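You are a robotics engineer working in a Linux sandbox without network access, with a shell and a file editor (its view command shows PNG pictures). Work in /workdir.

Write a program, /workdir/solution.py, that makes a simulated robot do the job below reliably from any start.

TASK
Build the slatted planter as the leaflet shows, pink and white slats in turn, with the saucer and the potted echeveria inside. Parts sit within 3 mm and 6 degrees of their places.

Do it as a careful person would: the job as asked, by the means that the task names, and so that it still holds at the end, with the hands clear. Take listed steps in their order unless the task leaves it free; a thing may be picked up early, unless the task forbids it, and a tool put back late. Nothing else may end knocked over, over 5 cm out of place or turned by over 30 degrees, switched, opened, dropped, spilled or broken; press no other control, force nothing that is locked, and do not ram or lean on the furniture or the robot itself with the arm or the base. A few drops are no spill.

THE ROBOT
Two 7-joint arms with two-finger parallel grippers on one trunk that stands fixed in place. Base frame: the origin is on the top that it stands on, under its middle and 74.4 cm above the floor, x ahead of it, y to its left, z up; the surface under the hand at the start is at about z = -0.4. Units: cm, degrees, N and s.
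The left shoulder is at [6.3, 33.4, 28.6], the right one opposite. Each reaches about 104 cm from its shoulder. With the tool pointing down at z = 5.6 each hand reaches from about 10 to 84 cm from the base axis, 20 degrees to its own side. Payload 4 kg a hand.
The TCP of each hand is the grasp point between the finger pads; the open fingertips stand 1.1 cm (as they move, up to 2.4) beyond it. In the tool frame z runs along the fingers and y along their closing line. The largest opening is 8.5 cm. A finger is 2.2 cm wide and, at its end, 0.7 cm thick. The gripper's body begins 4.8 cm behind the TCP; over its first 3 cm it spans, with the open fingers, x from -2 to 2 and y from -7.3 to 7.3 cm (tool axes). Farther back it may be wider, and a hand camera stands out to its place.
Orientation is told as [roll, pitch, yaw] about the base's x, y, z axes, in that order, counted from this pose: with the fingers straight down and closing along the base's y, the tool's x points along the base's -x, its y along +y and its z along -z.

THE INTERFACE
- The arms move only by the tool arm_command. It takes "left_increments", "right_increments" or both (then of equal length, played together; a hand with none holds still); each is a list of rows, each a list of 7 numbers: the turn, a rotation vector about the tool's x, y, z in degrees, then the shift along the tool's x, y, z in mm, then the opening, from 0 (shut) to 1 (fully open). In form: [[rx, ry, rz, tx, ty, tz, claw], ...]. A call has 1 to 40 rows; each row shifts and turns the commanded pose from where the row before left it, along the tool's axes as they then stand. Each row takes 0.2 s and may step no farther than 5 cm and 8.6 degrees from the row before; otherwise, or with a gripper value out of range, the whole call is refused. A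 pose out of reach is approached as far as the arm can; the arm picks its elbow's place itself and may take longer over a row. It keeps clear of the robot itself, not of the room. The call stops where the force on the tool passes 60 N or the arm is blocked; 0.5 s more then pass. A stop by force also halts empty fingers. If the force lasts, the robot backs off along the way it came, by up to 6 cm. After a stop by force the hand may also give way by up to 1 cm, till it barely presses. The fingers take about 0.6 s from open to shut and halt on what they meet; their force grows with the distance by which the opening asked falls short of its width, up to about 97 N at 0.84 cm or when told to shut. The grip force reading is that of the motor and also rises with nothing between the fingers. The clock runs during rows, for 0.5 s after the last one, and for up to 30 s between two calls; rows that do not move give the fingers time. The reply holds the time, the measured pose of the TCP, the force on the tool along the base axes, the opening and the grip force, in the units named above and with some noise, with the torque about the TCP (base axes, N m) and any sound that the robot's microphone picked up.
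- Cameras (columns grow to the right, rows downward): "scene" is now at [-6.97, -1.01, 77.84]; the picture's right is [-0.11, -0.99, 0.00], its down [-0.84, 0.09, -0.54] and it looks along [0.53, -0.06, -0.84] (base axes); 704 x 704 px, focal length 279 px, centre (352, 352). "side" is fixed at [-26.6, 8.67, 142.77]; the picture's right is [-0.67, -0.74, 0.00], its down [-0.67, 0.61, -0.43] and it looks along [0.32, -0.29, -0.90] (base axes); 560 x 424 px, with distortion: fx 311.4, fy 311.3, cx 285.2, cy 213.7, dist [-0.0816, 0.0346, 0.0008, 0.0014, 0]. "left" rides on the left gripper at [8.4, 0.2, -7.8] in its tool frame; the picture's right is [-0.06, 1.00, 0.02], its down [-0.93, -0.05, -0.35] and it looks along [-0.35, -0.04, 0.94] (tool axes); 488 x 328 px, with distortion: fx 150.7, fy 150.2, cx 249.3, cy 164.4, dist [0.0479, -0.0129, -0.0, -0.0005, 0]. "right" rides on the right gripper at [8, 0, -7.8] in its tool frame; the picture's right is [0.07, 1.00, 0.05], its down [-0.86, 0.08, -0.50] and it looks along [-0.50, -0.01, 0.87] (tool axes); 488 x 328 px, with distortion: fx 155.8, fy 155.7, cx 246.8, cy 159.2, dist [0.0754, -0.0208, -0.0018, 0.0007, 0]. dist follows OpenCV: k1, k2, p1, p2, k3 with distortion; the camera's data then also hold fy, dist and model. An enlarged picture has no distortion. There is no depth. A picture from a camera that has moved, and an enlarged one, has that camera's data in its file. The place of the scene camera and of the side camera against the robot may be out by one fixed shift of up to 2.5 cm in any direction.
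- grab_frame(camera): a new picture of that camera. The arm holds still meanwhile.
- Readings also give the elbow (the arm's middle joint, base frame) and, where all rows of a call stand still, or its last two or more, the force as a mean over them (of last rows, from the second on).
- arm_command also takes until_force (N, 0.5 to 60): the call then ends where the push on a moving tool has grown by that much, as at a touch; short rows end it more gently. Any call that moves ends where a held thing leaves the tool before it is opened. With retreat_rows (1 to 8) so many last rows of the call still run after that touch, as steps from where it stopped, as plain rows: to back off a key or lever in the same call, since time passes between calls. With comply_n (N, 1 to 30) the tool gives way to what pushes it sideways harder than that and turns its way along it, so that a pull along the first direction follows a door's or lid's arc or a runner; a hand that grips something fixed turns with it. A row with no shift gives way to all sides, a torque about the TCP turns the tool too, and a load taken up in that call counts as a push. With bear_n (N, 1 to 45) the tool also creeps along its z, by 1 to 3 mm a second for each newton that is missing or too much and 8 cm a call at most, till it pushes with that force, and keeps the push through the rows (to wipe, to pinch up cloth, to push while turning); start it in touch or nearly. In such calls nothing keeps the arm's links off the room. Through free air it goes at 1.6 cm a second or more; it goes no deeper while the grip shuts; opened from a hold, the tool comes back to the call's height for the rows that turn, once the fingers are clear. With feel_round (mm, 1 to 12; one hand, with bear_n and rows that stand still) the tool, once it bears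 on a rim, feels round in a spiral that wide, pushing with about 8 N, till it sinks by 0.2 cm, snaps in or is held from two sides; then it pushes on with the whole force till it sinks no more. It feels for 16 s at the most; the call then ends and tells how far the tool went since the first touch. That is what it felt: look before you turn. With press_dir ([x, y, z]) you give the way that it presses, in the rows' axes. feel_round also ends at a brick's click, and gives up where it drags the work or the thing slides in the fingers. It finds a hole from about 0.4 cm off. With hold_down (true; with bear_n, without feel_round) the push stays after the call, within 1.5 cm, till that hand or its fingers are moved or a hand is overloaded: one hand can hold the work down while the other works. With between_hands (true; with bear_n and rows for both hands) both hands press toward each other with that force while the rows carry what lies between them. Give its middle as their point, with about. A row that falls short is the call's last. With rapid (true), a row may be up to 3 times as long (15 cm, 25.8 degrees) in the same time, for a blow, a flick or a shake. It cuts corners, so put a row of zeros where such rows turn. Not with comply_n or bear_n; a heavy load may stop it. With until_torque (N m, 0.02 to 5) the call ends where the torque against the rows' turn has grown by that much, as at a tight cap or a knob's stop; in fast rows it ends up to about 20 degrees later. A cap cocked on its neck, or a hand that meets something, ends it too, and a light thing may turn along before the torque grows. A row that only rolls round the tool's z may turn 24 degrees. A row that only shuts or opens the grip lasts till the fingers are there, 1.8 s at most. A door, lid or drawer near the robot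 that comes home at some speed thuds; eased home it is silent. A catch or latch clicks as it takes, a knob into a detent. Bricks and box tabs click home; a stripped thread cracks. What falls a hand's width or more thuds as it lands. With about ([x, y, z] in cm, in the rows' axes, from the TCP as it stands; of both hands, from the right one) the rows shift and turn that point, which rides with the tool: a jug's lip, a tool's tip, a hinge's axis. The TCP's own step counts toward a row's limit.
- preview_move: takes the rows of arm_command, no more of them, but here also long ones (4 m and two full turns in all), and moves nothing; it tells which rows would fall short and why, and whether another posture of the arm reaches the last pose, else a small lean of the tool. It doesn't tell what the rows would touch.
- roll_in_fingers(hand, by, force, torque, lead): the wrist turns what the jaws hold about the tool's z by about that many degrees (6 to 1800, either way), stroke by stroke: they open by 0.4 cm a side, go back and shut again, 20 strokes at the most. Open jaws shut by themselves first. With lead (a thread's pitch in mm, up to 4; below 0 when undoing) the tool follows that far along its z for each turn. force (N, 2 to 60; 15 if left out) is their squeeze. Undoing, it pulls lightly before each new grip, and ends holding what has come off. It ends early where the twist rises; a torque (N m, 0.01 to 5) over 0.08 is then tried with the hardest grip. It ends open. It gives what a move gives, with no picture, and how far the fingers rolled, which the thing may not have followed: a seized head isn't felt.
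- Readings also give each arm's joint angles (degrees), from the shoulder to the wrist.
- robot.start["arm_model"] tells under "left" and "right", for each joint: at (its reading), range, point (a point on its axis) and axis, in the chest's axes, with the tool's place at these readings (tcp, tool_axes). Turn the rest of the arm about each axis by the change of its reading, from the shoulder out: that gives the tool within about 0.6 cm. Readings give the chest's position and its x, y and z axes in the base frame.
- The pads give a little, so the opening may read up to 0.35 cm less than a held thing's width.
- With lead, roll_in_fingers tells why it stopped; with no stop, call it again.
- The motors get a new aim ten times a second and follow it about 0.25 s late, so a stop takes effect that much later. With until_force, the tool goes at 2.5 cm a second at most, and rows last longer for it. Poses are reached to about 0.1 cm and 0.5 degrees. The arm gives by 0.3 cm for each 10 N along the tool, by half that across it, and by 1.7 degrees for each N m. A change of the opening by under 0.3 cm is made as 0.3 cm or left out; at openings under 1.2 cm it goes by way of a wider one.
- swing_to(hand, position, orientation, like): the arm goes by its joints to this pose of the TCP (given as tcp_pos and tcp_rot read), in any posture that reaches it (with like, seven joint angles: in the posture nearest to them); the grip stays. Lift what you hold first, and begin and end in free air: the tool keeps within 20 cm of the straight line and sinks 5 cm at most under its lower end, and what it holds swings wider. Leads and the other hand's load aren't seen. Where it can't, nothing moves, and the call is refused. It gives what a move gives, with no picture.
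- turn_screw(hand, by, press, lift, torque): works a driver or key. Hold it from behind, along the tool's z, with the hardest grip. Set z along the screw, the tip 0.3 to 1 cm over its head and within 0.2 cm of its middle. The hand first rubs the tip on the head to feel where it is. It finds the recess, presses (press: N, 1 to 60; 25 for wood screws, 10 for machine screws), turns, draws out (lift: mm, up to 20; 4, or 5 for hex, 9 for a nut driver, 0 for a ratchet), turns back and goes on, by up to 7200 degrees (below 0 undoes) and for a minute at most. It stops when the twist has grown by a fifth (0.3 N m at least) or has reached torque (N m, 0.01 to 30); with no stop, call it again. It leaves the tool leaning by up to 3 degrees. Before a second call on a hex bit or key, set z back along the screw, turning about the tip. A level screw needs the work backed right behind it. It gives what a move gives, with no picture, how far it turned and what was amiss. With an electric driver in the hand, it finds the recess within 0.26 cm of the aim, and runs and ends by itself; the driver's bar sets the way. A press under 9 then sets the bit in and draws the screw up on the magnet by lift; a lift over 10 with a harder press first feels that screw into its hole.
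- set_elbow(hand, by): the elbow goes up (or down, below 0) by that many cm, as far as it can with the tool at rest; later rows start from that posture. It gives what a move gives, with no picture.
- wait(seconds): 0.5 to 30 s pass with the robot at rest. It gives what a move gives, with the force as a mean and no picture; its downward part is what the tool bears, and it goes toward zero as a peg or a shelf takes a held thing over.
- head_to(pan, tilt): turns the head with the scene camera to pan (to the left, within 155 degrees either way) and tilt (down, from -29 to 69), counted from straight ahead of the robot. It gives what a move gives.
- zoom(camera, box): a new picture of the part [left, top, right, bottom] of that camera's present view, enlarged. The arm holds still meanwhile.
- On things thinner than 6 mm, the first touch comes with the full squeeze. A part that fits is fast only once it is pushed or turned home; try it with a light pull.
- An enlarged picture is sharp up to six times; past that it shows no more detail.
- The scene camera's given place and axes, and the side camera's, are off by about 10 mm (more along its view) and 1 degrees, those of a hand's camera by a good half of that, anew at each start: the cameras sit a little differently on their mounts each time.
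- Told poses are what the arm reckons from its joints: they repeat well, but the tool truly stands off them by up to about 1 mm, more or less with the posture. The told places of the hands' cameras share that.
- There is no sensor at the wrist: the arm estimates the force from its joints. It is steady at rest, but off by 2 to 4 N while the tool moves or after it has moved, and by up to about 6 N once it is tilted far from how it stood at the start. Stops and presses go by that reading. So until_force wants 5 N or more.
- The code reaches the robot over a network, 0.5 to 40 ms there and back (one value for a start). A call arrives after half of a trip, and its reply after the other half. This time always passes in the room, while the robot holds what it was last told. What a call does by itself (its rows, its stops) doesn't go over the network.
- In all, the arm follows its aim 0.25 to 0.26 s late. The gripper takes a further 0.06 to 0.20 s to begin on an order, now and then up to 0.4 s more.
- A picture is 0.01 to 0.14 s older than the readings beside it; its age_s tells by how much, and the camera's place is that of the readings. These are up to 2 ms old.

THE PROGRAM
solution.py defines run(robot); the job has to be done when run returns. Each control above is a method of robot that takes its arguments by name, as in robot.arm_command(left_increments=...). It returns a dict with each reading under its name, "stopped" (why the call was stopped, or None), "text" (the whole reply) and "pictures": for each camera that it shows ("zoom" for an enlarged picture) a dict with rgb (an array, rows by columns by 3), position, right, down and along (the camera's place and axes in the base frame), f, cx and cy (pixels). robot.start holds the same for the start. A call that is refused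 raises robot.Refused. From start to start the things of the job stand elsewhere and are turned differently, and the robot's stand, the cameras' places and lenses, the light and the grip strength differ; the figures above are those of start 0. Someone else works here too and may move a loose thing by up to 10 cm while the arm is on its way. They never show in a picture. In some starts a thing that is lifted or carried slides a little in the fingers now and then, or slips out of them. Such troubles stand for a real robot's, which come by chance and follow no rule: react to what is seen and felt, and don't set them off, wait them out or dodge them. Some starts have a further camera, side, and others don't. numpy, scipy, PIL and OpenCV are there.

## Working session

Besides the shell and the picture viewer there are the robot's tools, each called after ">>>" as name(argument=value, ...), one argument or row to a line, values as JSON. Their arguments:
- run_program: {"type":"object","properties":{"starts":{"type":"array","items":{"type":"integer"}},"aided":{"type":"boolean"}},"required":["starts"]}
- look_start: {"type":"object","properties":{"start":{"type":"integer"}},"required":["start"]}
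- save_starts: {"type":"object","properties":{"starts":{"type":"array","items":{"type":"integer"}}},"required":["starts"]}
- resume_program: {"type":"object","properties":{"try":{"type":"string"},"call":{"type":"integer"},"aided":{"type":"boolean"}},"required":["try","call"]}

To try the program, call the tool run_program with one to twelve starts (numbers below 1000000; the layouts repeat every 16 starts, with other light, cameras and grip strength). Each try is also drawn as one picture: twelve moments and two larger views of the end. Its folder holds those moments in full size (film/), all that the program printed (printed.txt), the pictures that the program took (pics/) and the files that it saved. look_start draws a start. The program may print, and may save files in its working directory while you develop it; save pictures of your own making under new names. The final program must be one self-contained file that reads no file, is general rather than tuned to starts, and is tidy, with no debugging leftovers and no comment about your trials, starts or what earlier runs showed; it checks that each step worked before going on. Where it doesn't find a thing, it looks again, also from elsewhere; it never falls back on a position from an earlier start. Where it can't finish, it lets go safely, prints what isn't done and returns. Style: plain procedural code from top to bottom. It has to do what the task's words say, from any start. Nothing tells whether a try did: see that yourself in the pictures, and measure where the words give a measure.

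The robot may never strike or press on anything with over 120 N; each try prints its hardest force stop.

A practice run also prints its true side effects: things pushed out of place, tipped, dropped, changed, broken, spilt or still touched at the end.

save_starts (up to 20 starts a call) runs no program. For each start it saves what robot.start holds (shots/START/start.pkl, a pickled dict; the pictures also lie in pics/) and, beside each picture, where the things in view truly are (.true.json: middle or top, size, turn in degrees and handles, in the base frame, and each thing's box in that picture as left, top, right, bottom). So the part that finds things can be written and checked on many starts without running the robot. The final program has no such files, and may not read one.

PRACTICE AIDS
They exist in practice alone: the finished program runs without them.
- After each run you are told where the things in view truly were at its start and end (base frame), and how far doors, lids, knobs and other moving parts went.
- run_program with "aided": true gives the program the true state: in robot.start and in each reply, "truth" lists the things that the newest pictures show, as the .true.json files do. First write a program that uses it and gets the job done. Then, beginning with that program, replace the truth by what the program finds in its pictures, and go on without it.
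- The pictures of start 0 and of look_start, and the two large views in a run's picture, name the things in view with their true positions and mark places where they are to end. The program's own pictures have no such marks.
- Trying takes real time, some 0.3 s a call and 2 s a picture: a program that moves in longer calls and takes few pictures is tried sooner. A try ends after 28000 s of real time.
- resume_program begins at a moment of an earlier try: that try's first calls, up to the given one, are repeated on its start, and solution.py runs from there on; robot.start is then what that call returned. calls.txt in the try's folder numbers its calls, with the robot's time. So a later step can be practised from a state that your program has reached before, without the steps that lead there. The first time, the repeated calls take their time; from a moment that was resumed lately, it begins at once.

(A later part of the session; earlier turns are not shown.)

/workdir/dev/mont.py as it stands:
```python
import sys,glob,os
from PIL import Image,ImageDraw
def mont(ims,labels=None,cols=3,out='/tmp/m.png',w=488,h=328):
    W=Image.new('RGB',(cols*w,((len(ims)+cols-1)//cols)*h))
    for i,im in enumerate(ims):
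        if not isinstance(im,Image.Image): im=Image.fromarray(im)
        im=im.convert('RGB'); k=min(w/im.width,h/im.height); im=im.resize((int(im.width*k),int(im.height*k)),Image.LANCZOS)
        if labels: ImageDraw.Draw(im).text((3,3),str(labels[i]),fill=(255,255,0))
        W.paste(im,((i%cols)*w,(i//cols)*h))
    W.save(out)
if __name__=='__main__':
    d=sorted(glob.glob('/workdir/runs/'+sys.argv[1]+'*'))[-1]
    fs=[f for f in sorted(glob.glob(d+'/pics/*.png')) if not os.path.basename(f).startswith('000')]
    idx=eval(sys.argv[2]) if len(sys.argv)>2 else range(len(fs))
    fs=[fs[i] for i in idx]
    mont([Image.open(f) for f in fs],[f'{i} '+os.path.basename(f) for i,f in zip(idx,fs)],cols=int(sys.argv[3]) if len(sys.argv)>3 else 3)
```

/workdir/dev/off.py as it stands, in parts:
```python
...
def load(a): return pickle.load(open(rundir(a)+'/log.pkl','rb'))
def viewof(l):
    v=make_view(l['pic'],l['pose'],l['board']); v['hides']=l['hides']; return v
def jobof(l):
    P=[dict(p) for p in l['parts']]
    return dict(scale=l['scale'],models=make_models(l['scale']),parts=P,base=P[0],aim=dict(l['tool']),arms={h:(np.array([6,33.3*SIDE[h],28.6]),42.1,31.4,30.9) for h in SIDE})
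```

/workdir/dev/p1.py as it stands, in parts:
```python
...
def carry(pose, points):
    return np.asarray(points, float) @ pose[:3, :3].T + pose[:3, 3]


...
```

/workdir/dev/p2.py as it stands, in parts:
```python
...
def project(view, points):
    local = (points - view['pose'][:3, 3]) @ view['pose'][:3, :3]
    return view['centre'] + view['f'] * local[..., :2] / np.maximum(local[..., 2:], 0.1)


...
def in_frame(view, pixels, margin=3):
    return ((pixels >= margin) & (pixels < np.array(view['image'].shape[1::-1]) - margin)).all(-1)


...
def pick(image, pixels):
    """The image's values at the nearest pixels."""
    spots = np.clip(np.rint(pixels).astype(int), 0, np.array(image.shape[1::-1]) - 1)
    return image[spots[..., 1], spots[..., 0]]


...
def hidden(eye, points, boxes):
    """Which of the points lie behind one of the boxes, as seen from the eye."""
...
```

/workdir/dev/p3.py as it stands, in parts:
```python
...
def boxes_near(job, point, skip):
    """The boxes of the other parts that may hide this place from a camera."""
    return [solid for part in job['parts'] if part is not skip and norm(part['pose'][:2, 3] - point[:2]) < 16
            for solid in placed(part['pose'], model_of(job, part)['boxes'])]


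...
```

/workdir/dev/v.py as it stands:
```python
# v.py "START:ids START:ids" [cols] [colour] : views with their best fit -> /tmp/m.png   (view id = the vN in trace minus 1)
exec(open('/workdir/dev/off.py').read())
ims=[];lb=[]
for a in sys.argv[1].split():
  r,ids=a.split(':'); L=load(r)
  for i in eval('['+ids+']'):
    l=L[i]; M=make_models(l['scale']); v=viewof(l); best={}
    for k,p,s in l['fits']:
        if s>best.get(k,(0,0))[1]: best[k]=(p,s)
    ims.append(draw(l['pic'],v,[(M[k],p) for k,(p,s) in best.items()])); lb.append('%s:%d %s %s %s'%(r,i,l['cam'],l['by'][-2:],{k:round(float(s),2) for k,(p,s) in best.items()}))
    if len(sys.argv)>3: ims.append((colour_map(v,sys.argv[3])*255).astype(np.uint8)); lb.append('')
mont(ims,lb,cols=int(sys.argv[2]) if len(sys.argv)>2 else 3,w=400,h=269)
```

>>> run_program(
  starts=[13,30,100,101,102,103,104,105,106,107,108,109],
  aided=true,
)

```text
start 13: the program ran to its end; ended at 468 s after 392 calls; force stops 0; side effects: none; picture: runs/013_start13/film.png
truly, at the start (base frame, cm): pink slat middle [24.6, -11.2, 4.0], turned -99.0 degrees; white slat middle [29.2, 19.4, 4.0], turned 81.0 degrees; pink slat middle [29.8, 23.4, 4.0], turned 81.0 degrees; white slat middle [30.5, 27.5, 4.0], turned 81.0 degrees; pink slat middle [28.6, 15.3, 4.0], turned -99.0 degrees; white slat middle [24.0, -15.2, 4.0], turned 81.0 degrees; pink slat middle [23.4, -19.3, 4.0], turned 81.0 degrees; white slat middle [22.7, -23.3, 4.0], turned 81.0 degrees; top ring middle [43.1, 21.2, 1.5], turned 35.0 degrees; drip saucer middle [40.7, -3.0, 1.2], turned -163.0 degrees; potted echeveria middle [32.8, -23.6, 5.4], turned 118.0 degrees; planter leaflet middle [61.6, -2.6, 12.5], turned -99.0 degrees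; planter base middle [31.4, 1.3, 1.0], turned -99.0 degrees; planter project board middle [35.3, 0.8, 0.4], turned -99.0 degrees
truly, at the end (base frame, cm): pink slat middle [30.9, -2.6, 4.3], turned 172.0 degrees; white slat middle [28.2, -1.1, 4.3], turned 127.0 degrees; pink slat middle [35.4, 0.8, 4.3], turned 82.0 degrees; white slat middle [34.6, 3.8, 4.3], turned 127.0 degrees; pink slat middle [31.9, 5.3, 4.3], turned -8.0 degrees; white slat middle [33.8, -1.8, 4.3], turned 37.0 degrees; pink slat middle [27.4, 1.9, 4.3], turned 82.0 degrees; white slat middle [29.0, 4.5, 4.3], turned 37.0 degrees; top ring middle [31.4, 1.4, 7.3], turned -8.0 degrees; drip saucer middle [31.4, 1.4, 1.9], turned -111.0 degrees; potted echeveria middle [31.4, 1.4, 6.4], turned 154.0 degrees; yellow t-shirt middle [36.2, 56.9, 2.7], its own corners (two of the hem, then the upper outer ends) [[29.9, 55.3, -0.7], [35.5, 59.3, -0.7], [46.5, 54.2, -0.6], [38.0, 52.6, -0.7]], the middle of its top edge [37.4, 54.5, 6.9], 17% lying open
The planter is built.

start 30: the program ran to its end; ended at 642 s after 471 calls; force stops 0; side effects: none; picture: runs/013_start30/film.png
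truly, at the start (base frame, cm): pink slat middle [26.2, -19.4, 4.7], turned 83.0 degrees; white slat middle [31.0, 19.7, 4.7], turned 83.0 degrees; pink slat middle [31.5, 23.8, 4.7], turned 83.0 degrees; white slat middle [30.5, 15.6, 4.7], turned 83.0 degrees; pink slat middle [25.7, -23.6, 4.7], turned -97.0 degrees; white slat middle [32.0, 27.9, 4.7], turned 83.0 degrees; pink slat middle [26.7, -15.3, 4.7], turned 83.0 degrees; white slat middle [27.2, -11.2, 4.7], turned -97.0 degrees; top ring middle [44.4, 20.1, 2.2], turned 57.0 degrees; drip saucer middle [45.9, 2.7, 1.8], turned -127.0 degrees; potted echeveria middle [43.4, -28.3, 6.1], turned 137.0 degrees; planter base middle [33.7, 1.6, 1.6], turned -97.0 degrees; planter project board middle [37.7, 1.1, 1.0], turned -97.0 degrees; planter leaflet middle [64.6, -0.5, 13.1], turned -97.0 degrees
truly, at the end (base frame, cm): pink slat middle [33.3, -2.4, 5.0], turned -7.0 degrees; white slat middle [37.0, 4.1, 5.0], turned 128.0 degrees; pink slat middle [34.3, 5.6, 5.0], turned 173.0 degrees; white slat middle [31.3, 4.8, 5.0], turned -142.0 degrees; pink slat middle [29.8, 2.0, 5.0], turned -97.0 degrees; white slat middle [30.6, -0.9, 5.0], turned 128.0 degrees; pink slat middle [37.8, 1.1, 5.0], turned 83.0 degrees; white slat middle [36.3, -1.6, 5.0], turned -142.0 degrees; top ring middle [33.8, 1.6, 8.0], turned 38.0 degrees; drip saucer middle [33.8, 1.6, 2.5], turned -119.0 degrees; potted echeveria middle [33.9, 1.6, 7.1], turned 175.0 degrees; yellow t-shirt middle [36.8, 57.3, 3.3], its own corners (two of the hem, then the upper outer ends) [[30.6, 55.5, 0.0], [36.2, 59.6, 0.0], [47.2, 54.9, 0.0], [38.8, 53.1, -0.1]], the middle of its top edge [38.1, 54.9, 7.5], 17% lying open; brush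 pot middle [64.4, 50.7, 4.6], turned -20.0 degrees
The pink slat slipped out of the fingers.
The planter is built.

start 100: the program ran to its end; ended at 461 s after 387 calls; force stops 0; side effects: none; picture: runs/013_start100/film.png
truly, at the start (base frame, cm): pink slat middle [26.6, 33.3, 4.2], turned 92.0 degrees; white slat middle [26.9, 25.2, 4.2], turned 92.0 degrees; pink slat middle [28.6, -13.6, 4.2], turned -88.0 degrees; white slat middle [26.7, 29.2, 4.2], turned -88.0 degrees; pink slat middle [28.7, -17.7, 4.2], turned 92.0 degrees; white slat middle [27.1, 21.1, 4.2], turned 92.0 degrees; pink slat middle [28.4, -9.5, 4.2], turned 92.0 degrees; white slat middle [28.2, -5.5, 4.2], turned 92.0 degrees; top ring middle [37.0, 27.8, 1.7], turned -157.0 degrees; drip saucer middle [49.8, -3.5, 1.4], turned -86.0 degrees; potted echeveria middle [39.2, -20.6, 5.5], turned -122.0 degrees; planter leaflet middle [63.4, 10.2, 12.7], turned -89.0 degrees; planter base middle [32.5, 8.0, 1.2], turned -88.0 degrees; planter project board middle [36.4, 8.2, 0.6], turned -88.0 degrees
truly, at the end (base frame, cm): pink slat middle [32.2, 12.1, 4.5], turned 2.0 degrees; white slat middle [29.7, 5.2, 4.5], turned 137.0 degrees; pink slat middle [32.5, 4.1, 4.5], turned -178.0 degrees; white slat middle [29.5, 10.8, 4.5], turned 47.0 degrees; pink slat middle [28.4, 8.0, 4.5], turned 92.0 degrees; white slat middle [35.1, 11.1, 4.5], turned 138.0 degrees; pink slat middle [36.4, 8.3, 4.5], turned 92.0 degrees; white slat middle [35.3, 5.4, 4.5], turned 47.0 degrees; top ring middle [32.4, 8.1, 7.4], turned -178.0 degrees; drip saucer middle [32.5, 8.3, 2.1], turned 171.0 degrees; potted echeveria middle [32.3, 8.1, 6.6], turned -73.0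 degrees; yellow t-shirt middle [26.4, 63.4, 2.9], its own corners (two of the hem, then the upper outer ends) [[20.6, 60.7, -0.4], [25.4, 65.7, -0.4], [37.1, 62.8, -0.4], [29.0, 59.6, -0.5]], the middle of its top edge [28.1, 61.3, 7.1], 17% lying open; cactus middle [61.5, 56.1, 7.5], turned -128.0 degrees
The planter is built.

start 101: the program ran to its end; ended at 452 s after 390 calls; force stops 0; side effects: none; picture: runs/013_start101/film.png
truly, at the start (base frame, cm): pink slat middle [25.1, -22.4, 4.0], turned -99.0 degrees; white slat middle [31.4, 18.2, 4.0], turned 81.0 degrees; pink slat middle [30.2, 10.5, 4.0], turned -99.0 degrees; white slat middle [30.8, 14.3, 4.0], turned -99.0 degrees; pink slat middle [25.7, -18.5, 4.0], turned 81.0 degrees; white slat middle [24.5, -26.2, 4.0], turned 81.0 degrees; pink slat middle [29.6, 6.6, 4.0], turned -99.0 degrees; white slat middle [23.9, -30.1, 4.0], turned 81.0 degrees; top ring middle [41.1, 10.3, 1.6], turned -71.0 degrees; drip saucer middle [45.4, -24.5, 1.3], turned 114.0 degrees; potted echeveria middle [31.1, -34.3, 5.3], turned 7.0 degrees; planter project board middle [35.9, -7.2, 0.5], turned -99.0 degrees; planter base middle [32.2, -6.7, 1.1], turned -99.0 degrees; planter leaflet middle [62.9, -11.4, 12.7], turned -99.0 degrees; cactus middle [70.1, 20.4, 7.5], turned -157.0 degrees; cactus middle [57.3, -56.8, 7.5], turned 69.0 degrees
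truly, at the end (base frame, cm): pink slat middle [28.5, -6.1, 4.3], turned -99.0 degrees; white slat middle [29.2, -8.9, 4.3], turned 126.0 degrees; pink slat middle [32.9, -2.9, 4.3], turned 170.0 degrees; white slat middle [30.1, -3.6, 4.3], turned -145.0 degrees; pink slat middle [31.7, -10.4, 4.3], turned -9.0 degrees; white slat middle [34.5, -9.7, 4.3], turned 36.0 degrees; pink slat middle [36.0, -7.3, 4.3], turned -99.0 degrees; white slat middle [35.4, -4.4, 4.3], turned 125.0 degrees; top ring middle [32.2, -6.7, 7.1], turned -54.0 degrees; drip saucer middle [32.3, -6.5, 1.9], turned 120.0 degrees; potted echeveria middle [32.3, -6.8, 6.3], turned 58.0 degrees; yellow t-shirt middle [37.0, 48.9, 2.9], its own corners (two of the hem, then the upper outer ends) [[30.7, 47.4, -0.4], [36.4, 51.3, -0.4], [47.3, 46.2, -0.4], [38.8, 44.6, -0.5]], the middle of its top edge [38.2, 46.5, 7.1], 17% lying open; cactus middle [57.3, -56.8, 7.5], turned 69.0 degrees; clear tub middle [60.9, 44.1, 6.0], turned 37.0 degrees
The planter is built.

start 102: the program ran to its end; ended at 553 s after 430 calls; force stops 0; side effects: none; picture: runs/013_start102/film.png
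truly, at the start (base frame, cm): pink slat middle [33.3, 27.3, 3.8], turned -103.0 degrees; white slat middle [35.1, 35.1, 3.8], turned -103.0 degrees; pink slat middle [24.0, -13.2, 3.8], turned -103.0 degrees; white slat middle [32.4, 23.5, 3.8], turned 77.0 degrees; pink slat middle [26.6, -1.7, 3.8], turned 77.0 degrees; white slat middle [34.2, 31.2, 3.8], turned 77.0 degrees; pink slat middle [24.8, -9.4, 3.8], turned 77.0 degrees; white slat middle [25.7, -5.5, 3.8], turned 77.0 degrees; top ring middle [46.6, 25.2, 1.3], turned 74.0 degrees; drip saucer middle [35.9, -3.2, 1.0], turned 59.0 degrees; potted echeveria middle [29.7, -17.5, 5.1], turned 38.0 degrees; planter base middle [34.1, 9.8, 0.8], turned -103.0 degrees; planter project board middle [37.8, 9.0, 0.3], turned -103.0 degrees; planter leaflet middle [64.4, 4.6, 12.4], turned -102.0 degrees
truly, at the end (base frame, cm): pink slat middle [33.2, 5.9, 4.0], turned 167.0 degrees; white slat middle [30.9, 7.6, 4.0], turned 122.0 degrees; pink slat middle [30.4, 10.6, 4.0], turned -103.0 degrees; white slat middle [32.1, 12.9, 4.0], turned -148.0 degrees; pink slat middle [35.0, 13.4, 4.0], turned 167.0 degrees; white slat middle [37.4, 11.7, 4.0], turned -58.0 degrees; pink slat middle [37.9, 8.8, 4.0], turned 77.0 degrees; white slat middle [36.2, 6.4, 4.0], turned -148.0 degrees; top ring middle [34.1, 9.7, 6.9], turned 32.0 degrees; drip saucer middle [34.2, 9.7, 1.7], turned 91.0 degrees; potted echeveria middle [34.2, 9.7, 6.1], turned 70.0 degrees; brush pot middle [16.1, 63.0, 3.9], turned -104.0 degrees; yellow t-shirt middle [42.9, 64.9, 2.6], its own corners (two of the hem, then the upper outer ends) [[36.5, 63.8, -0.7], [42.5, 67.3, -0.7], [53.0, 61.5, -0.7], [44.4, 60.5, -0.8]], the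 middle of its top edge [43.9, 62.4, 6.8], 17% lying open
The planter is built.

start 103: the program ran to its end; ended at 535 s after 416 calls; force stops 0; side effects: none; picture: runs/013_start103/film.png
truly, at the start (base frame, cm): pink slat middle [21.4, 23.1, 4.4], turned 100.0 degrees; white slat middle [22.8, 14.9, 4.4], turned 100.0 degrees; pink slat middle [22.1, 19.0, 4.4], turned 100.0 degrees; white slat middle [23.5, 10.8, 4.4], turned 100.0 degrees; pink slat middle [30.1, -28.4, 4.4], turned -80.0 degrees; white slat middle [28.0, -16.1, 4.4], turned -80.0 degrees; pink slat middle [29.4, -24.3, 4.4], turned 100.0 degrees; white slat middle [28.7, -20.2, 4.4], turned 100.0 degrees; top ring middle [34.7, 18.3, 1.8], turned -101.0 degrees; drip saucer middle [47.1, -3.6, 1.5], turned -68.0 degrees; potted echeveria middle [41.9, -28.8, 5.8], turned -48.0 degrees; planter leaflet middle [61.5, 3.4, 12.8], turned -80.0 degrees; planter project board middle [34.6, -1.1, 0.7], turned -80.0 degrees; planter base middle [30.6, -1.8, 1.3], turned -80.0 degrees
truly, at the end (base frame, cm): pink slat middle [34.7, -1.1, 4.7], turned 99.0 degrees; white slat middle [33.1, 1.5, 4.7], turned 145.0 degrees; pink slat middle [30.0, 2.2, 4.7], turned -170.0 degrees; white slat middle [28.4, -5.1, 4.7], turned 145.0 degrees; pink slat middle [31.4, -5.8, 4.7], turned -170.0 degrees; white slat middle [34.1, -4.1, 4.7], turned -126.0 degrees; pink slat middle [26.7, -2.5, 4.7], turned 100.0 degrees; white slat middle [27.4, 0.5, 4.7], turned 55.0 degrees; top ring middle [30.8, -1.8, 7.7], turned -125.0 degrees; drip saucer middle [30.7, -1.9, 2.2], turned -73.0 degrees; potted echeveria middle [30.7, -1.8, 6.9], turned 10.0 degrees; cactus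 middle [38.8, 58.7, 7.6], turned 117.0 degrees; yellow t-shirt middle [17.8, 52.4, 3.0], its own corners (two of the hem, then the upper outer ends) [[12.3, 49.0, -0.4], [16.5, 54.5, -0.4], [28.4, 53.1, -0.4], [20.8, 49.0, -0.4]], the middle of its top edge [19.7, 50.5, 7.2], 17% lying open
The pink slat slipped out of the fingers.
The planter is built.

start 104: the program ran to its end; ended at 500 s after 398 calls; force stops 0; side effects: none; picture: runs/013_start104/film.png
truly, at the start (base frame, cm): pink slat middle [23.7, 16.9, 4.4], turned 91.0 degrees; white slat middle [24.6, -22.8, 4.4], turned 91.0 degrees; pink slat middle [23.5, 25.3, 4.4], turned -89.0 degrees; white slat middle [24.5, -18.6, 4.4], turned 91.0 degrees; pink slat middle [24.4, -14.4, 4.4], turned 91.0 degrees; white slat middle [23.6, 21.1, 4.4], turned -89.0 degrees; pink slat middle [23.8, 12.8, 4.4], turned 91.0 degrees; white slat middle [24.7, -26.9, 4.4], turned 91.0 degrees; top ring middle [38.2, 19.2, 1.9], turned -115.0 degrees; drip saucer middle [31.5, -12.4, 1.6], turned -108.0 degrees; potted echeveria middle [33.4, -21.4, 5.8], turned -122.0 degrees; planter leaflet middle [60.2, -2.6, 12.8], turned -89.0 degrees; cactus middle [61.9, 33.3, 7.6], turned 1.0 degrees; brush pot middle [52.6, 55.3, 4.3], turned 147.0 degrees; planter project board middle [33.0, -0.6, 0.8], turned -89.0 degrees; planter base middle [29.1, -0.7, 1.4], turned -89.0 degrees
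truly, at the end (base frame, cm): pink slat middle [33.0, -0.6, 4.7], turned 92.0 degrees; white slat middle [26.0, 2.1, 4.7], turned 46.0 degrees; pink slat middle [29.1, -4.7, 4.7], turned -179.0 degrees; white slat middle [31.9, -3.5, 4.7], turned 46.0 degrees; pink slat middle [24.9, -0.8, 4.7], turned 91.0 degrees; white slat middle [31.8, 2.2, 4.7], turned -43.0 degrees; pink slat middle [28.9, 3.4, 4.7], turned -179.0 degrees; white slat middle [26.2, -3.6, 4.7], turned 136.0 degrees; top ring middle [29.0, -0.7, 7.8], turned -134.0 degrees; drip saucer middle [29.0, -0.8, 2.2], turned -108.0 degrees; potted echeveria middle [29.1, -0.6, 6.9], turned -90.0 degrees; yellow t-shirt middle [24.2, 54.8, 3.1], its own corners (two of the hem, then the upper outer ends) [[18.3, 52.2, -0.3], [23.2, 57.0, -0.3], [34.8, 54.0, -0.3], [26.7, 50.9, -0.3]], the middle of its top edge [25.8, 52.7, 7.2], 17% lying open; brush pot middle [52.6, 55.3, 4.3], turned 147.0 degrees; cactus middle [7.6, 56.5, 7.6], turned -1.0 degrees
The planter is built.

start 105: the program ran to its end; ended at 487 s after 393 calls; force stops 0; side effects: none; picture: runs/013_start105/film.png
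truly, at the start (base frame, cm): pink slat middle [20.9, 24.0, 4.4], turned 101.0 degrees; white slat middle [22.3, 16.3, 4.4], turned 101.0 degrees; pink slat middle [21.6, 20.1, 4.4], turned 101.0 degrees; white slat middle [28.5, -16.6, 4.4], turned 101.0 degrees; pink slat middle [27.8, -12.8, 4.4], turned 101.0 degrees; white slat middle [23.0, 12.4, 4.4], turned -79.0 degrees; pink slat middle [29.2, -20.5, 4.4], turned -79.0 degrees; white slat middle [29.9, -24.3, 4.4], turned 101.0 degrees; top ring middle [35.3, 19.9, 2.0], turned -58.0 degrees; drip saucer middle [42.4, -0.8, 1.7], turned 169.0 degrees; potted echeveria middle [48.3, -23.0, 5.7], turned -116.0 degrees; planter leaflet middle [60.1, 6.6, 13.1], turned -80.0 degrees; cactus middle [70.8, -26.0, 7.8], turned -131.0 degrees; planter project board middle [33.7, 1.4, 0.9], turned -79.0 degrees; planter base middle [30.0, 0.7, 1.5], turned -79.0 degrees; brush pot middle [48.9, 56.0, 4.5], turned -176.0 degrees
truly, at the end (base frame, cm): pink slat middle [29.4, 4.5, 4.7], turned 10.0 degrees; white slat middle [27.8, -2.4, 4.7], turned 145.0 degrees; pink slat middle [26.3, 0.1, 4.7], turned 100.0 degrees; white slat middle [26.9, 2.9, 4.7], turned 55.0 degrees; pink slat middle [30.7, -3.0, 4.7], turned 10.0 degrees; white slat middle [32.3, 3.9, 4.7], turned -35.0 degrees; pink slat middle [33.8, 1.4, 4.7], turned -80.0 degrees; white slat middle [33.2, -1.5, 4.7], turned 55.0 degrees; top ring middle [30.0, 0.7, 7.5], turned -80.0 degrees; drip saucer middle [30.1, 0.6, 2.3], turned 163.0 degrees; potted echeveria middle [30.1, 0.8, 6.7], turned -77.0 degrees; yellow t-shirt middle [16.0, 54.6, 3.3], its own corners (two of the hem, then the upper outer ends) [[10.5, 51.1, -0.1], [14.6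, 56.7, -0.1], [26.6, 55.5, -0.1], [19.1, 51.2, -0.1]], the middle of its top edge [17.9, 52.8, 7.5], 17% lying open; brush pot middle [48.9, 56.0, 4.5], turned -176.0 degrees
The planter is built.

start 106: the program ran to its end; ended at 482 s after 391 calls; force stops 0; side effects: none; picture: runs/013_start106/film.png
truly, at the start (base frame, cm): pink slat middle [21.2, -17.2, 3.7], turned 77.0 degrees; white slat middle [23.8, -5.7, 3.7], turned -103.0 degrees; pink slat middle [29.5, 19.3, 3.7], turned 79.0 degrees; white slat middle [31.2, 26.9, 3.7], turned -103.0 degrees; pink slat middle [30.4, 23.1, 3.7], turned -103.0 degrees; white slat middle [22.1, -13.3, 3.7], turned 77.0 degrees; pink slat middle [22.9, -9.5, 3.7], turned 77.0 degrees; white slat middle [32.1, 30.7, 3.7], turned 77.0 degrees; top ring middle [44.9, 21.8, 1.3], turned 98.0 degrees; drip saucer middle [46.4, -1.4, 1.0], turned 135.0 degrees; potted echeveria middle [32.0, -25.1, 5.0], turned -51.0 degrees; planter leaflet middle [63.4, 7.9, 12.4], turned -102.0 degrees; planter project board middle [34.9, 4.9, 0.2], turned -103.0 degrees; planter base middle [31.2, 5.7, 0.8], turned -103.0 degrees; cactus middle [74.6, 43.1, 7.2], turned 127.0 degrees; yellow t-shirt middle [39.8, 60.8, 2.6], its own corners (two of the hem, then the upper outer ends) [[33.4, 59.8, -0.8], [39.4, 63.2, -0.8], [49.9, 57.4, -0.7], [41.3, 56.5, -0.8]], the middle of its top edge [40.9, 58.4, 6.8], 17% lying open
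truly, at the end (base frame, cm): pink slat middle [27.3, 6.5, 4.0], turned 77.0 degrees; white slat middle [33.1, 2.5, 4.0], turned -148.0 degrees; pink slat middle [31.9, 9.4, 4.0], turned 167.0 degrees; white slat middle [34.3, 7.7, 4.0], turned -58.0 degrees; pink slat middle [30.2, 2.0, 4.0], turned -13.0 degrees; white slat middle [29.0, 8.9, 4.0], turned 32.0 degrees; pink slat middle [34.8, 4.9, 4.0], turned 77.0 degrees; white slat middle [27.8, 3.7, 4.0], turned -58.0 degrees; top ring middle [31.0, 5.7, 6.8], turned 77.0 degrees; drip saucer middle [31.1, 5.8, 1.6], turned 32.0 degrees; potted echeveria middle [30.9, 5.6, 6.0], turned -4.0 degrees; yellow t-shirt middle [39.8, 60.8, 2.6], its own corners (two of the hem, then the upper outer ends) [[33.4, 59.8, -0.8], [39.4, 63.2, -0.8], [49.9, 57.4, -0.7], [41.3, 56.5, -0.8]], the middle of its top edge [40.9, 58.4, 6.8], 17% lying open
The planter is built.

start 107: the program ran to its end; ended at 461 s after 386 calls; force stops 0; side effects: none; picture: runs/013_start107/film.png
truly, at the start (base frame, cm): pink slat middle [21.2, -21.9, 4.3], turned -96.0 degrees; white slat middle [25.9, 23.3, 4.3], turned 84.0 degrees; pink slat middle [25.5, 19.3, 4.3], turned 84.0 degrees; white slat middle [22.4, -10.1, 4.3], turned 84.0 degrees; pink slat middle [25.1, 15.4, 4.3], turned 84.0 degrees; white slat middle [22.0, -14.1, 4.3], turned 84.0 degrees; pink slat middle [21.6, -18.0, 4.3], turned 84.0 degrees; white slat middle [26.3, 27.2, 4.3], turned 83.0 degrees; top ring middle [37.4, 20.5, 1.9], turned -73.0 degrees; drip saucer middle [38.0, 0.2, 1.6], turned -70.0 degrees; potted echeveria middle [37.2, -24.6, 5.6], turned 180.0 degrees; planter leaflet middle [58.1, -7.1, 13.0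], turned -97.0 degrees; planter project board middle [32.2, 1.8, 0.8], turned -96.0 degrees; planter base middle [28.4, 2.1, 1.4], turned -96.0 degrees
truly, at the end (base frame, cm): pink slat middle [27.9, -1.5, 4.6], turned 174.0 degrees; white slat middle [31.3, 4.8, 4.6], turned 130.0 degrees; pink slat middle [32.1, 1.9, 4.6], turned 84.0 degrees; white slat middle [25.3, -0.1, 4.6], turned 129.0 degrees; pink slat middle [28.7, 6.1, 4.6], turned 174.0 degrees; white slat middle [30.8, -0.7, 4.6], turned 39.0 degrees; pink slat middle [24.5, 2.7, 4.6], turned 84.0 degrees; white slat middle [25.9, 5.3, 4.6], turned -140.0 degrees; top ring middle [28.3, 2.3, 7.5], turned -96.0 degrees; drip saucer middle [28.3, 2.3, 2.3], turned -21.0 degrees; potted echeveria middle [28.4, 2.3, 6.7], turned -141.0 degrees; yellow t-shirt middle [30.4, 57.9, 3.2], its own corners (two of the hem, then the upper outer ends) [[24.2, 56.0, -0.1], [29.7, 60.2, -0.1], [40.9, 55.7, -0.1], [32.4, 53.7, -0.2]], the middle of its top edge [31.8, 55.5, 7.4], 17% lying open; cactus middle [10.2, 55.4, 7.8], turned 132.0 degrees; clear tub middle [54.0, 56.9, 6.3], turned -39.0 degrees
The planter is built.

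start 108: the program ran to its end; ended at 494 s after 391 calls; force stops 0; side effects: none; picture: runs/013_start108/film.png
truly, at the start (base frame, cm): pink slat middle [28.1, 21.1, 4.7], turned 83.0 degrees; white slat middle [23.5, -13.6, 4.7], turned -97.0 degrees; pink slat middle [28.6, 25.2, 4.7], turned 83.0 degrees; white slat middle [27.6, 17.0, 4.7], turned 83.0 degrees; pink slat middle [24.1, -9.5, 4.7], turned 83.0 degrees; white slat middle [23.0, -17.7, 4.7], turned 83.0 degrees; pink slat middle [29.2, 29.2, 4.7], turned -97.0 degrees; white slat middle [22.5, -21.7, 4.7], turned 83.0 degrees; top ring middle [41.4, 21.4, 2.2], turned 83.0 degrees; drip saucer middle [45.6, -9.0, 1.8], turned -98.0 degrees; potted echeveria middle [37.0, -24.7, 6.0], turned 101.0 degrees; planter leaflet middle [60.9, -2.6, 13.1], turned -98.0 degrees; planter project board middle [34.5, 2.6, 1.0], turned -97.0 degrees; planter base middle [30.7, 3.1, 1.6], turned -97.0 degrees; brush pot middle [68.8, 32.3, 4.6], turned 4.0 degrees; yellow t-shirt middle [34.3, 58.7, 3.4], its own corners (two of the hem, then the upper outer ends) [[28.0, 57.1, 0.0], [33.6, 61.1, 0.0], [44.6, 56.3, 0.0], [36.2, 54.5, 0.0]], the middle of its top edge [35.5, 56.4, 7.5], 17% lying open
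truly, at the end (base frame, cm): pink slat middle [31.2, 7.0, 5.0], turned 172.0 degrees; white slat middle [33.0, -0.2, 5.0], turned -143.0 degrees; pink slat middle [34.6, 2.5, 5.0], turned 82.0 degrees; white slat middle [27.4, 0.7, 5.0], turned 126.0 degrees; pink slat middle [26.7, 3.6, 5.0], turned 82.0 degrees; white slat middle [28.2, 6.3, 5.0], turned 37.0 degrees; pink slat middle [30.1, -0.9, 5.0], turned -9.0 degrees; white slat middle [33.8, 5.5, 5.0], turned 127.0 degrees; top ring middle [30.6, 3.1, 7.9], turned 37.0 degrees; drip saucer middle [30.7, 3.1, 2.5], turned 164.0 degrees; potted echeveria middle [30.6, 3.0, 7.1], turned 134.0 degrees; yellow t-shirt middle [34.3, 58.7, 3.4], its own corners (two of the hem, then the upper outer ends) [[28.0, 57.1, 0.0], [33.6, 61.1, 0.0], [44.6, 56.3, 0.0], [36.2, 54.5, 0.0]], the middle of its top edge [35.5, 56.4, 7.5], 17% lying open; clear tub middle [12.0, 63.6, 6.4], turned 111.0 degrees; cactus middle [58.1, 57.0, 7.9], turned -67.0 degrees
The planter is built.

start 109: the program ran to its end; ended at 425 s after 348 calls; force stops 0; side effects: none; picture: runs/013_start109/film.png
truly, at the start (base frame, cm): pink slat middle [24.6, -11.2, 4.0], turned -99.0 degrees; white slat middle [29.2, 19.4, 4.0], turned 81.0 degrees; pink slat middle [29.8, 23.4, 4.0], turned 81.0 degrees; white slat middle [30.5, 27.5, 4.0], turned 81.0 degrees; pink slat middle [28.6, 15.3, 4.0], turned -99.0 degrees; white slat middle [24.0, -15.2, 4.0], turned 81.0 degrees; pink slat middle [23.4, -19.3, 4.0], turned 81.0 degrees; white slat middle [22.7, -23.3, 4.0], turned 81.0 degrees; top ring middle [43.1, 21.2, 1.5], turned 35.0 degrees; drip saucer middle [40.7, -3.0, 1.2], turned -163.0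 degrees; potted echeveria middle [32.8, -23.6, 5.4], turned 118.0 degrees; planter leaflet middle [61.6, -2.6, 12.5], turned -99.0 degrees; planter base middle [31.4, 1.3, 1.0], turned -99.0 degrees; planter project board middle [35.3, 0.8, 0.4], turned -99.0 degrees
truly, at the end (base frame, cm): pink slat middle [30.9, -2.5, 4.3], turned 172.0 degrees; white slat middle [26.8, 23.5, 0.4], turned 173.0 degrees; pink slat middle [35.4, 0.9, 4.3], turned 81.0 degrees; white slat middle [28.3, -0.9, 4.3], turned 126.0 degrees; pink slat middle [32.1, 5.4, 4.3], turned -8.0 degrees; white slat middle [24.0, -15.2, 4.0], turned 81.0 degrees; pink slat middle [27.6, 2.1, 4.3], turned 82.0 degrees; white slat middle [22.8, -23.3, 4.0], turned 81.0 degrees; top ring middle [43.1, 21.2, 1.5], turned 35.0 degrees; drip saucer middle [31.5, 1.5, 1.9], turned -112.0 degrees; potted echeveria middle [32.8, -23.6, 5.4], turned 118.0 degrees; yellow t-shirt middle [36.2, 56.9, 2.7], its own corners (two of the hem, then the upper outer ends) [[29.9, 55.3, -0.7], [35.5, 59.3, -0.7], [46.5, 54.2, -0.6], [38.0, 52.6, -0.7]], the middle of its top edge [37.4, 54.5, 6.9], 17% lying open
The pink slat slipped out of the fingers.
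The white slat slipped out of the fingers.
The white slat slipped out of the fingers.
Not done; still to be built in: white slat, white slat, white slat, top ring, potted echeveria.
```

```bash
cd /workdir/dev && python sm.py 013 14 | cut -c1-220
```

```text
== start30 10
slat/pink 195.4 v44 DROP at 26.73 -15.2 15.47
slat/pink 195.4 v44 carry_to right slat/pink@[ 26.7 -15.29 4.7 ] -> False
slat/pink 197.7 v44 > seek slat/pink@[ 26.73 -15.28 12.14]
slat/pink 231.3 v51 > hand_over right slat/pink@[ 26.74 -14.2 5.15]
slat/pink 238.6 v52 held True change [-0.64 0.04 -0.17 -0.28 0. -0.15] shares [0.46] w 0.61 49.2 TRUE-EST [ 0.01 0.03 -0.85] tilt 103
slat/pink 255.4 v54 > set_aside right slat/pink@[42.89 3.87 17.95]
slat/pink 259.1 v54 MOVE FAILED right [ 46.89 1.51 4.02 -79.14 81. 62.38] at [ 47.09 1.42 7.96 -79.03 81.2 62.73] [-32.4, 89.8, -61.8, 108.2, -35.8, 16.5, -42.2] stopped in row 7 (right hand): the arm was block
slat/pink 269.2 v56 > seek slat/pink@[47.09 3.78 8.53]
slat/pink 311.7 v63 > hand_over left slat/pink@[46.92 4.17 2.04]
slat/white 429.8 v85 held True change [ 0. -0.01 0.56 0.28 0. -0.2 ] shares [0.6] w 0.61 49.3 TRUE-EST [-0. 0.02 0.12] tilt 0
== start102 2
slat/white 361.3 v87 seated False [('[-0.01 -0.01 0.03 -0.04 0.29 -0.28]', (0.76))] TRUE-EST [ 0.03 0.08 -0.02] tilt 0
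slat/white 361.3 v87 > seek slat/white@[32.07 12.92 4.02]
== start103 8
slat/pink 232.1 v48 held True change [ 0.03 -0. 0.34 0.08 0. -0.12] shares [0.76] w 0.6 31.7 TRUE-EST [ 0.05 -0.04 -0.04] tilt 0
slat/pink 260.3 v54 DROP at 21.41 22.96 14.85
slat/pink 260.3 v54 carry_to left slat/pink@[21.39 23.16 4.44] -> False
slat/pink 262.6 v54 > seek slat/pink@[21.37 23.19 11.46]
slat/pink 301.8 v62 held True change [ 0.09 0.02 0.39 -0.09 0. 0.03] shares [0.62] w 0.6 31.6 TRUE-EST [-0.04 -0.06 -0.02] tilt 0
slat/white 329.2 v70 held True change [ 0. -0.06 0.24 0.17 0. -0.12] shares [0.66] w 0.6 31.4 TRUE-EST [ 0.06 -0.06 -0.04] tilt 0
slat/white 433.5 v96 held True change [0. 0. 0.4 0. 0. 0.18] shares [0.76] w 0.6 31.2 TRUE-EST [-0.05 -0.06 0.11] tilt 0
pot/clay 513.2 v111 held True change [ 0.05 -0.04 0.01 -0.07 0.04 0.01] shares [0.93 0.93 0.93 0.93] w 5.6 18.8 TRUE-EST [-0.06 -0.14 -0.26] tilt 0
== start105 1
ring/wood 422.1 v96 held True change [ 0.06 0.2 0.22 2.45 -0.54 -0.48] shares [0.36 0.97 0.83 0.55] w 2.21 52.5 TRUE-EST [ 0.03 -0.08 0.09] tilt 3
== start109 30
slat/pink 230.0 v55 DROP at 29.96 23.34 14.49
slat/pink 230.0 v55 carry_to left slat/pink@[29.88 23.4 4.05] -> False
slat/pink 232.4 v55 > seek slat/pink@[29.92 23.46 11.14]
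slat/white 301.6 v70 DROP at 30.4 27.41 14.86
slat/white 301.6 v70 carry_to left slat/white@[30.5 27.46 4.02] -> False
slat/white 303.8 v70 > seek slat/white@[30.44 27.42 11.51]
slat/white 373.1 v85 DROP at 29.22 19.35 15.57
slat/white 373.1 v85 carry_to left slat/white@[29.26 19.31 4.1 ] -> False
slat/white 375.3 v85 > seek slat/white@[29.22 19.34 12.24]
slat/white 383.1 v89 choose_grip slat/white@[26.88 23.44 0.44] -> None
slat/white 397.3 v91 choose_grip slat/white@[26.86 23.46 0.44] -> None
slat/white 397.3 v91 choose_grip slat/white@[26.86 23.46 0.44] -> None
slat/white 399.9 v93 choose_grip slat/white@[26.88 23.43 0.45] -> None
slat/white 399.9 v93 choose_grip slat/white@[26.88 23.43 0.45] -> None
```

```bash
cd /workdir/dev && python v.py "109:85,86,87 30:44,45,46,50,51,52" 3 && grep -n -A24 "195.4 v44" ../runs/013_start30/trace.txt | cut -c1-250 | head -50
```

```text
81: 195.4 v44    MOVE FAILED right [ 26.7  -15.28  16.23 134.83 119.23  -0.1 ] at [ 26.73 -15.2   15.47 134.5  119.2   -0.03] [-13.7, 23.1, -69.2, 128.3, 30.2, 47.4, 7.7] stopped in row 5 (right hand): the held thing left the tool; the commanded pose
82: 195.4 v44   carry_to right slat/pink@[ 26.7  -15.29   4.7 ] -> False 
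83- 197.7 v44   > seek slat/pink@[ 26.73 -15.28  12.14]
84- 198.8 v45     match slat/pink@[ 26.73 -15.28  12.14] -> ([ 26.73 -15.28  12.14  90.     0.     0.  ] 0.00) cpu2
85- 198.8 v45    likely_places slat/pink@[ 26.73 -15.28  12.14] -> [1] cpu2
86- 205.4 v48     match slat/pink@[ 26.73 -15.28  12.14] -> ([ 26.74 -14.19   5.1  -19.12  17.74  82.75] 0.80) cpu12
87- 205.4 v48     match slat/pink@[ 26.73 -15.28  12.14] -> ([ 26.74 -14.2    5.1  -19.14  17.73  82.75] 0.82) 
88- 205.4 v48    identify slat/pink@[ 26.73 -15.28  12.14] -> True cpu13
89- 205.4 v48   seek slat/pink@[ 26.73 -15.28  12.14] -> True cpu15
90- 205.4 v48   choose_grip slat/pink@[ 26.74 -14.2    5.1 ] -> (8.33 right grip([   0.9    0.    -2.6   46.6    0.  -173.9] w0.60 o2.2 False)) 
91- 221.2 v50   match slat/pink@[ 26.74 -14.2    5.1 ] -> ([ 26.76 -14.2    5.15 -19.21  17.75  83.06] 0.94) 
92- 221.2 v50   choose_grip slat/pink@[ 26.76 -14.2    5.15] -> (8.19 right grip([   0.7    0.    -2.3   46.6    0.  -173.9] w0.60 o2.2 False)) 
93- 231.3 v51   close_on right slat/pink@[ 26.76 -14.2    5.15] -> True 
94- 231.3 v51   > hand_over right slat/pink@[ 26.74 -14.2    5.15]
95- 238.6 v51    carry_to right slat/pink@[ 26.74 -14.2    5.15] -> True 
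96- 238.6 v52    held True change [-0.64  0.04 -0.17 -0.28  0.   -0.15] shares [0.46] w 0.61 49.2 TRUE-EST [ 0.01  0.03 -0.85] tilt 103
97- 246.1 v54    match slat/pink@[42.89  3.87 17.95] -> ([ 42.77   4.46  17.31  78.05  82.55 -60.42] 0.34) 
98- 255.4 v54   hand_over right slat/pink@[ 26.74 -14.2    5.15] -> right 
99- 255.4 v54   > set_aside right slat/pink@[42.89  3.87 17.95]
100- 257.3 v54    carry_to right slat/pink@[42.89  3.87 17.95] -> True 
101- 259.1 v54    MOVE FAILED right [ 46.89   1.51   4.02 -79.14  81.    62.38] at [ 47.09   1.42   7.96 -79.03  81.2   62.73] [-32.4, 89.8, -61.8, 108.2, -35.8, 16.5, -42.2] stopped in row 7 (right hand): the arm was blocked; the commanded pose is n
102- 261.4 v54   set_aside right slat/pink@[42.89  3.87 17.95] -> None 
103- 261.4 v54   choose_grip slat/pink@[47.09  3.78  8.53] -> (6.45 right grip([  1.5   0.    1.7  -0.  -90.   -0. ] w0.60 o2.2 False)) 
104- 269.2 v56   match slat/pink@[47.09  3.78  8.53] -> ([ 47.09   3.78   8.53  79.53  81.57 -62.33] 0.00) 
105- 269.2 v56   > seek slat/pink@[47.09  3.78  8.53]
106- 277.8 v57     match slat/pink@[47.09  3.78  8.53] -> ([27.25  2.27  1.01 71.1  65.98 65.93] 0.70) 
```

View /tmp/m.png

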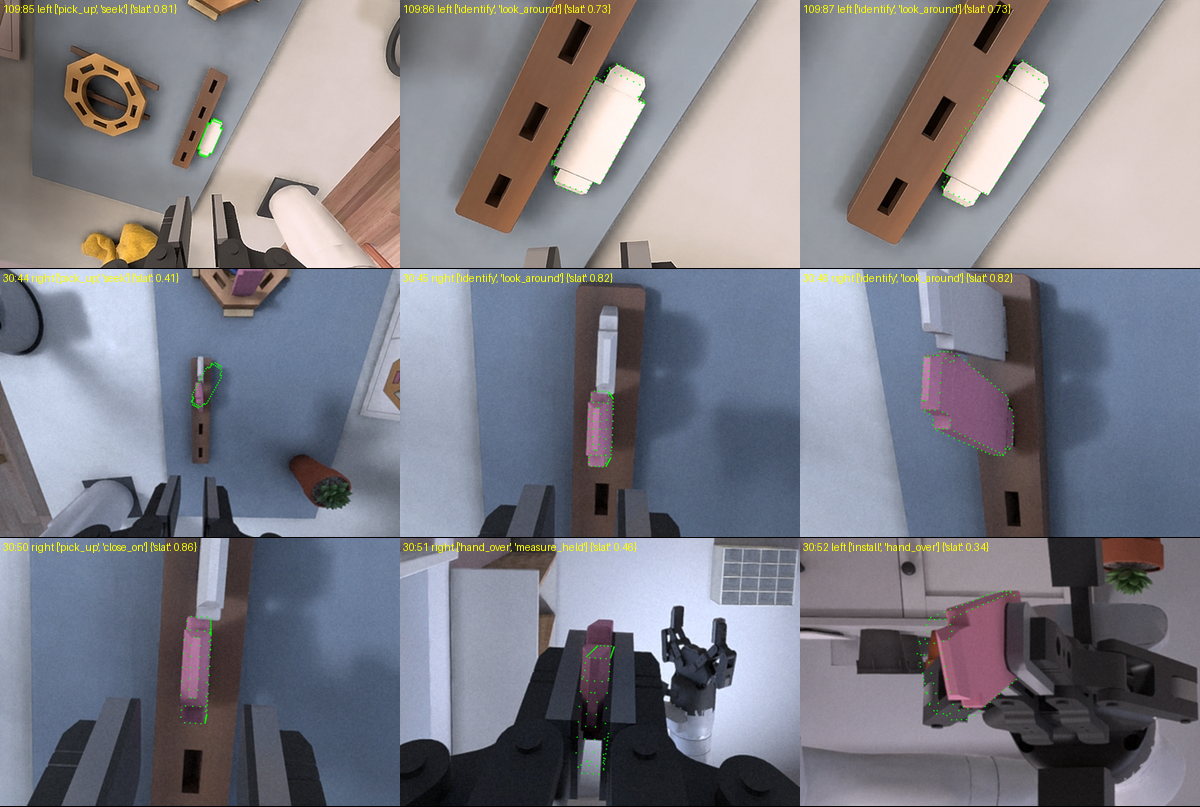

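```bash
cd /workdir/dev && python v.py "102:85,86" 2 white && grep -B4 -A3 "seated False" ../runs/013_start102/trace.txt | cut -c1-200; for r in 011 012 013; do grep -H -B3 "left the tool" ../runs/${r}_*/trace.txt | grep -E "close_on|left the tool" | sed 's/.*runs\///' | cut -c1-120; done
```

```text
 350.8 v85   planter True [-0.01 -0.19 -1.06] [0.8 0.8]
 356.2 v85   lower_into left -> 0.04 
 361.3 v87   planter True [-0.08 -0.26 -0.31] [0.81 0.81]
 361.3 v87   match slat/white@[32.07 12.92  4.02] -> ([  32.07   12.92    4.02    0.     -0.   -148.27] 0.00) 
 361.3 v87   seated False [('[-0.01 -0.01  0.03 -0.04  0.29 -0.28]', np.float64(0.76))] TRUE-EST [ 0.03  0.08 -0.02] tilt 0
 361.3 v87   > seek slat/white@[32.07 12.92  4.02]
 365.2 v88     match slat/white@[32.07 12.92  4.02] -> ([ 26.35  30.73  -0.64  14.8  121.85 121.21] 0.44) 
 365.2 v88    likely_places slat/white@[32.07 12.92  4.02] -> [1] 
011_start4/trace.txt- 253.9 v56   close_on left slat/pink@[28.38 -9.54  4.26] -> True 
011_start4/trace.txt: 255.6 v56    MOVE FAILED left [  28.4    -9.55   15.84 -129.6   124.7     0.15] at [  28.36   -9.4
011_start6/trace.txt- 136.1 v28   close_on left slat/pink@[33.32 27.31  3.71] -> True 
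011_start6/trace.txt: 137.5 v28    MOVE FAILED left [  33.33   27.32   15.2  -140.32 -112.56    0.46] at [  33.32   27.2
012_start17/trace.txt- 378.4 v83   close_on left slat/white@[24.29 14.44  4.57] -> True 
012_start17/trace.txt: 380.4 v83    MOVE FAILED left [  24.3    14.43   16.21 -138.41  115.05    0.17] at [  24.34   14.
012_start2/trace.txt- 300.2 v58   close_on right slat/white@[22.91 32.42  4.4 ] -> True 
012_start2/trace.txt: 304.3 v58    MOVE FAILED right [  32.4     5.83   15.75 -160.12  -75.92   -8.33] at [  30.18   12.
012_start30/trace.txt- 481.4 v104  close_on right pot/clay@[ 43.44 -28.32   9.17] -> True 
012_start30/trace.txt: 485.3 v104   MOVE FAILED right [ 33.78   1.72  19.72 162.1   78.22   0.07] at [ 38.08 -11.26  19.
013_start103/trace.txt- 258.5 v54   close_on left slat/pink@[21.39 23.16  4.45] -> True 
013_start103/trace.txt: 260.3 v54    MOVE FAILED left [  21.43   22.93   16.08 -131.29  110.53   13.94] at [  21.41   22
013_start109/trace.txt- 228.3 v55   close_on left slat/pink@[29.89 23.4   4.07] -> True 
013_start109/trace.txt: 230.0 v55    MOVE FAILED left [  29.88   23.39   15.66 -117.3   136.27    0.14] at [  29.96   23
013_start109/trace.txt- 299.8 v70   close_on left slat/white@[30.51 27.46  4.03] -> True 
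013_start109/trace.txt: 301.6 v70    MOVE FAILED left [  30.5    27.45   15.66 -117.2   136.42    0.04] at [  30.4    27
013_start109/trace.txt- 371.4 v85   close_on left slat/white@[29.24 19.32  4.14] -> True 
013_start109/trace.txt: 373.1 v85    MOVE FAILED left [  29.26   19.29   15.65 -117.44  136.19    0.3 ] at [  29.22   19
013_start30/trace.txt- 193.9 v44   close_on right slat/pink@[ 26.72 -15.29   4.7 ] -> True 
013_start30/trace.txt: 195.4 v44    MOVE FAILED right [ 26.7  -15.28  16.23 134.83 119.23  -0.1 ] at [ 26.73 -15.2   15.
```

View /tmp/m.png

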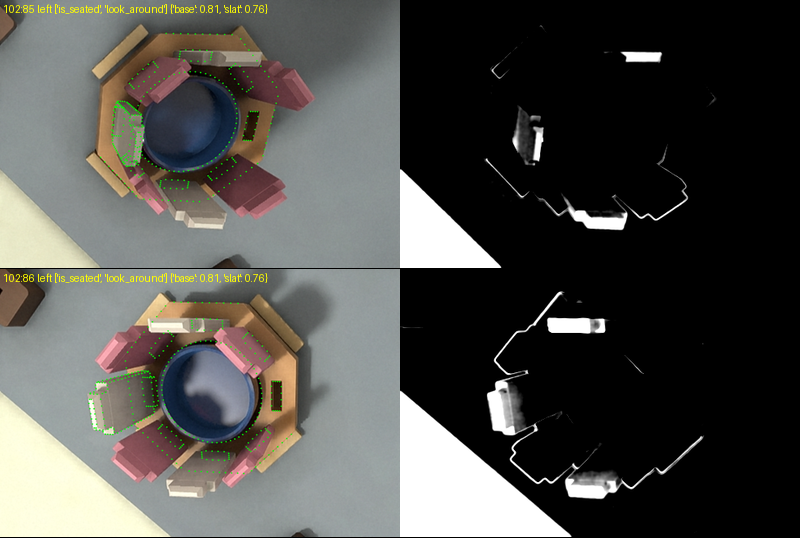

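```bash
cd /workdir/dev && cat > /tmp/t.py <<'E'
exec(open('/workdir/dev/off.py').read())
# shade values on white slats (seated or racked) in is_seated views, all runs of 013
rows=[]
for d in sorted(glob.glob('/workdir/runs/013_*')):
    L=pickle.load(open(d+'/log.pkl','rb')); vals=[]
    for l in [l for l in L if 'is_seated' in l['by']][10:18:2]:
        v=viewof(l); job=jobof(l)
        for p in job['parts']:
            if p['colour']=='white' and 'seat' in p:
                pts=carry(p['pose'],job['models']['slat']['paint']); px=project(v,pts)
                px=px[in_frame(v,px)&~hidden(v['pose'][:3,3],pts,boxes_near(job,p['pose'][:3,3],p)+v['hides'])]
                s=pick(v['image'],px)-v['board']; r,b=s[:,0]-s[:,1],s[:,2]-s[:,1]
                vals+=list(np.c_[r-b,np.hypot(r,b),s.mean(1)])
    vals=np.array(vals); print(d.split('_')[-1],len(vals),*[np.percentile(vals[:,i],[5,25,50,75,95]) for i in range(3)])
E
python /tmp/t.py
```

```text
start100 170 [0.17 0.18 0.2  0.24 0.32] [0.12 0.13 0.14 0.17 0.24] [-0.49 -0.19  0.02  0.19  0.38]
start101 168 [0.2  0.21 0.22 0.23 0.26] [0.14 0.15 0.16 0.17 0.19] [-0.49 -0.11  0.06  0.26  0.46]
start102 153 [0.19 0.21 0.22 0.23 0.25] [0.14 0.15 0.15 0.16 0.18] [-0.79 -0.49 -0.29 -0.19 -0.02]
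start103 169 [0.15 0.17 0.18 0.21 0.23] [0.11 0.12 0.13 0.16 0.18] [-0.55 -0.15 -0.    0.15  0.36]
start104 170 [0.14 0.19 0.21 0.23 0.29] [0.1  0.14 0.15 0.17 0.23] [-0.41 -0.03  0.19  0.41  0.54]
start105 170 [0.14 0.16 0.17 0.21 0.28] [0.1  0.11 0.12 0.16 0.23] [-0.53 -0.1   0.22  0.44  0.52]
start106 170 [0.14 0.14 0.21 0.24 0.3 ] [0.1  0.11 0.15 0.17 0.22] [-0.36 -0.1   0.24  0.4   0.4 ]
start107 170 [0.19 0.2  0.21 0.22 0.25] [0.14 0.14 0.15 0.16 0.19] [-0.59 -0.21 -0.04  0.06  0.33]
start108 170 [0.04 0.17 0.21 0.25 0.29] [0.04 0.12 0.15 0.18 0.23] [-0.52 -0.15  0.21  0.34  0.43]
start109 17 [0.19 0.23 0.25 0.25 0.26] [0.13 0.17 0.18 0.18 0.18] [-0.09 -0.04  0.01  0.05  0.25]
start13 170 [0.15 0.23 0.25 0.28 0.33] [0.11 0.16 0.18 0.2  0.24] [-0.62 -0.14  0.03  0.19  0.5 ]
start30 167 [0.15 0.16 0.18 0.2  0.23] [0.11 0.12 0.13 0.15 0.18] [-0.54 -0.22 -0.06  0.05  0.31]
```

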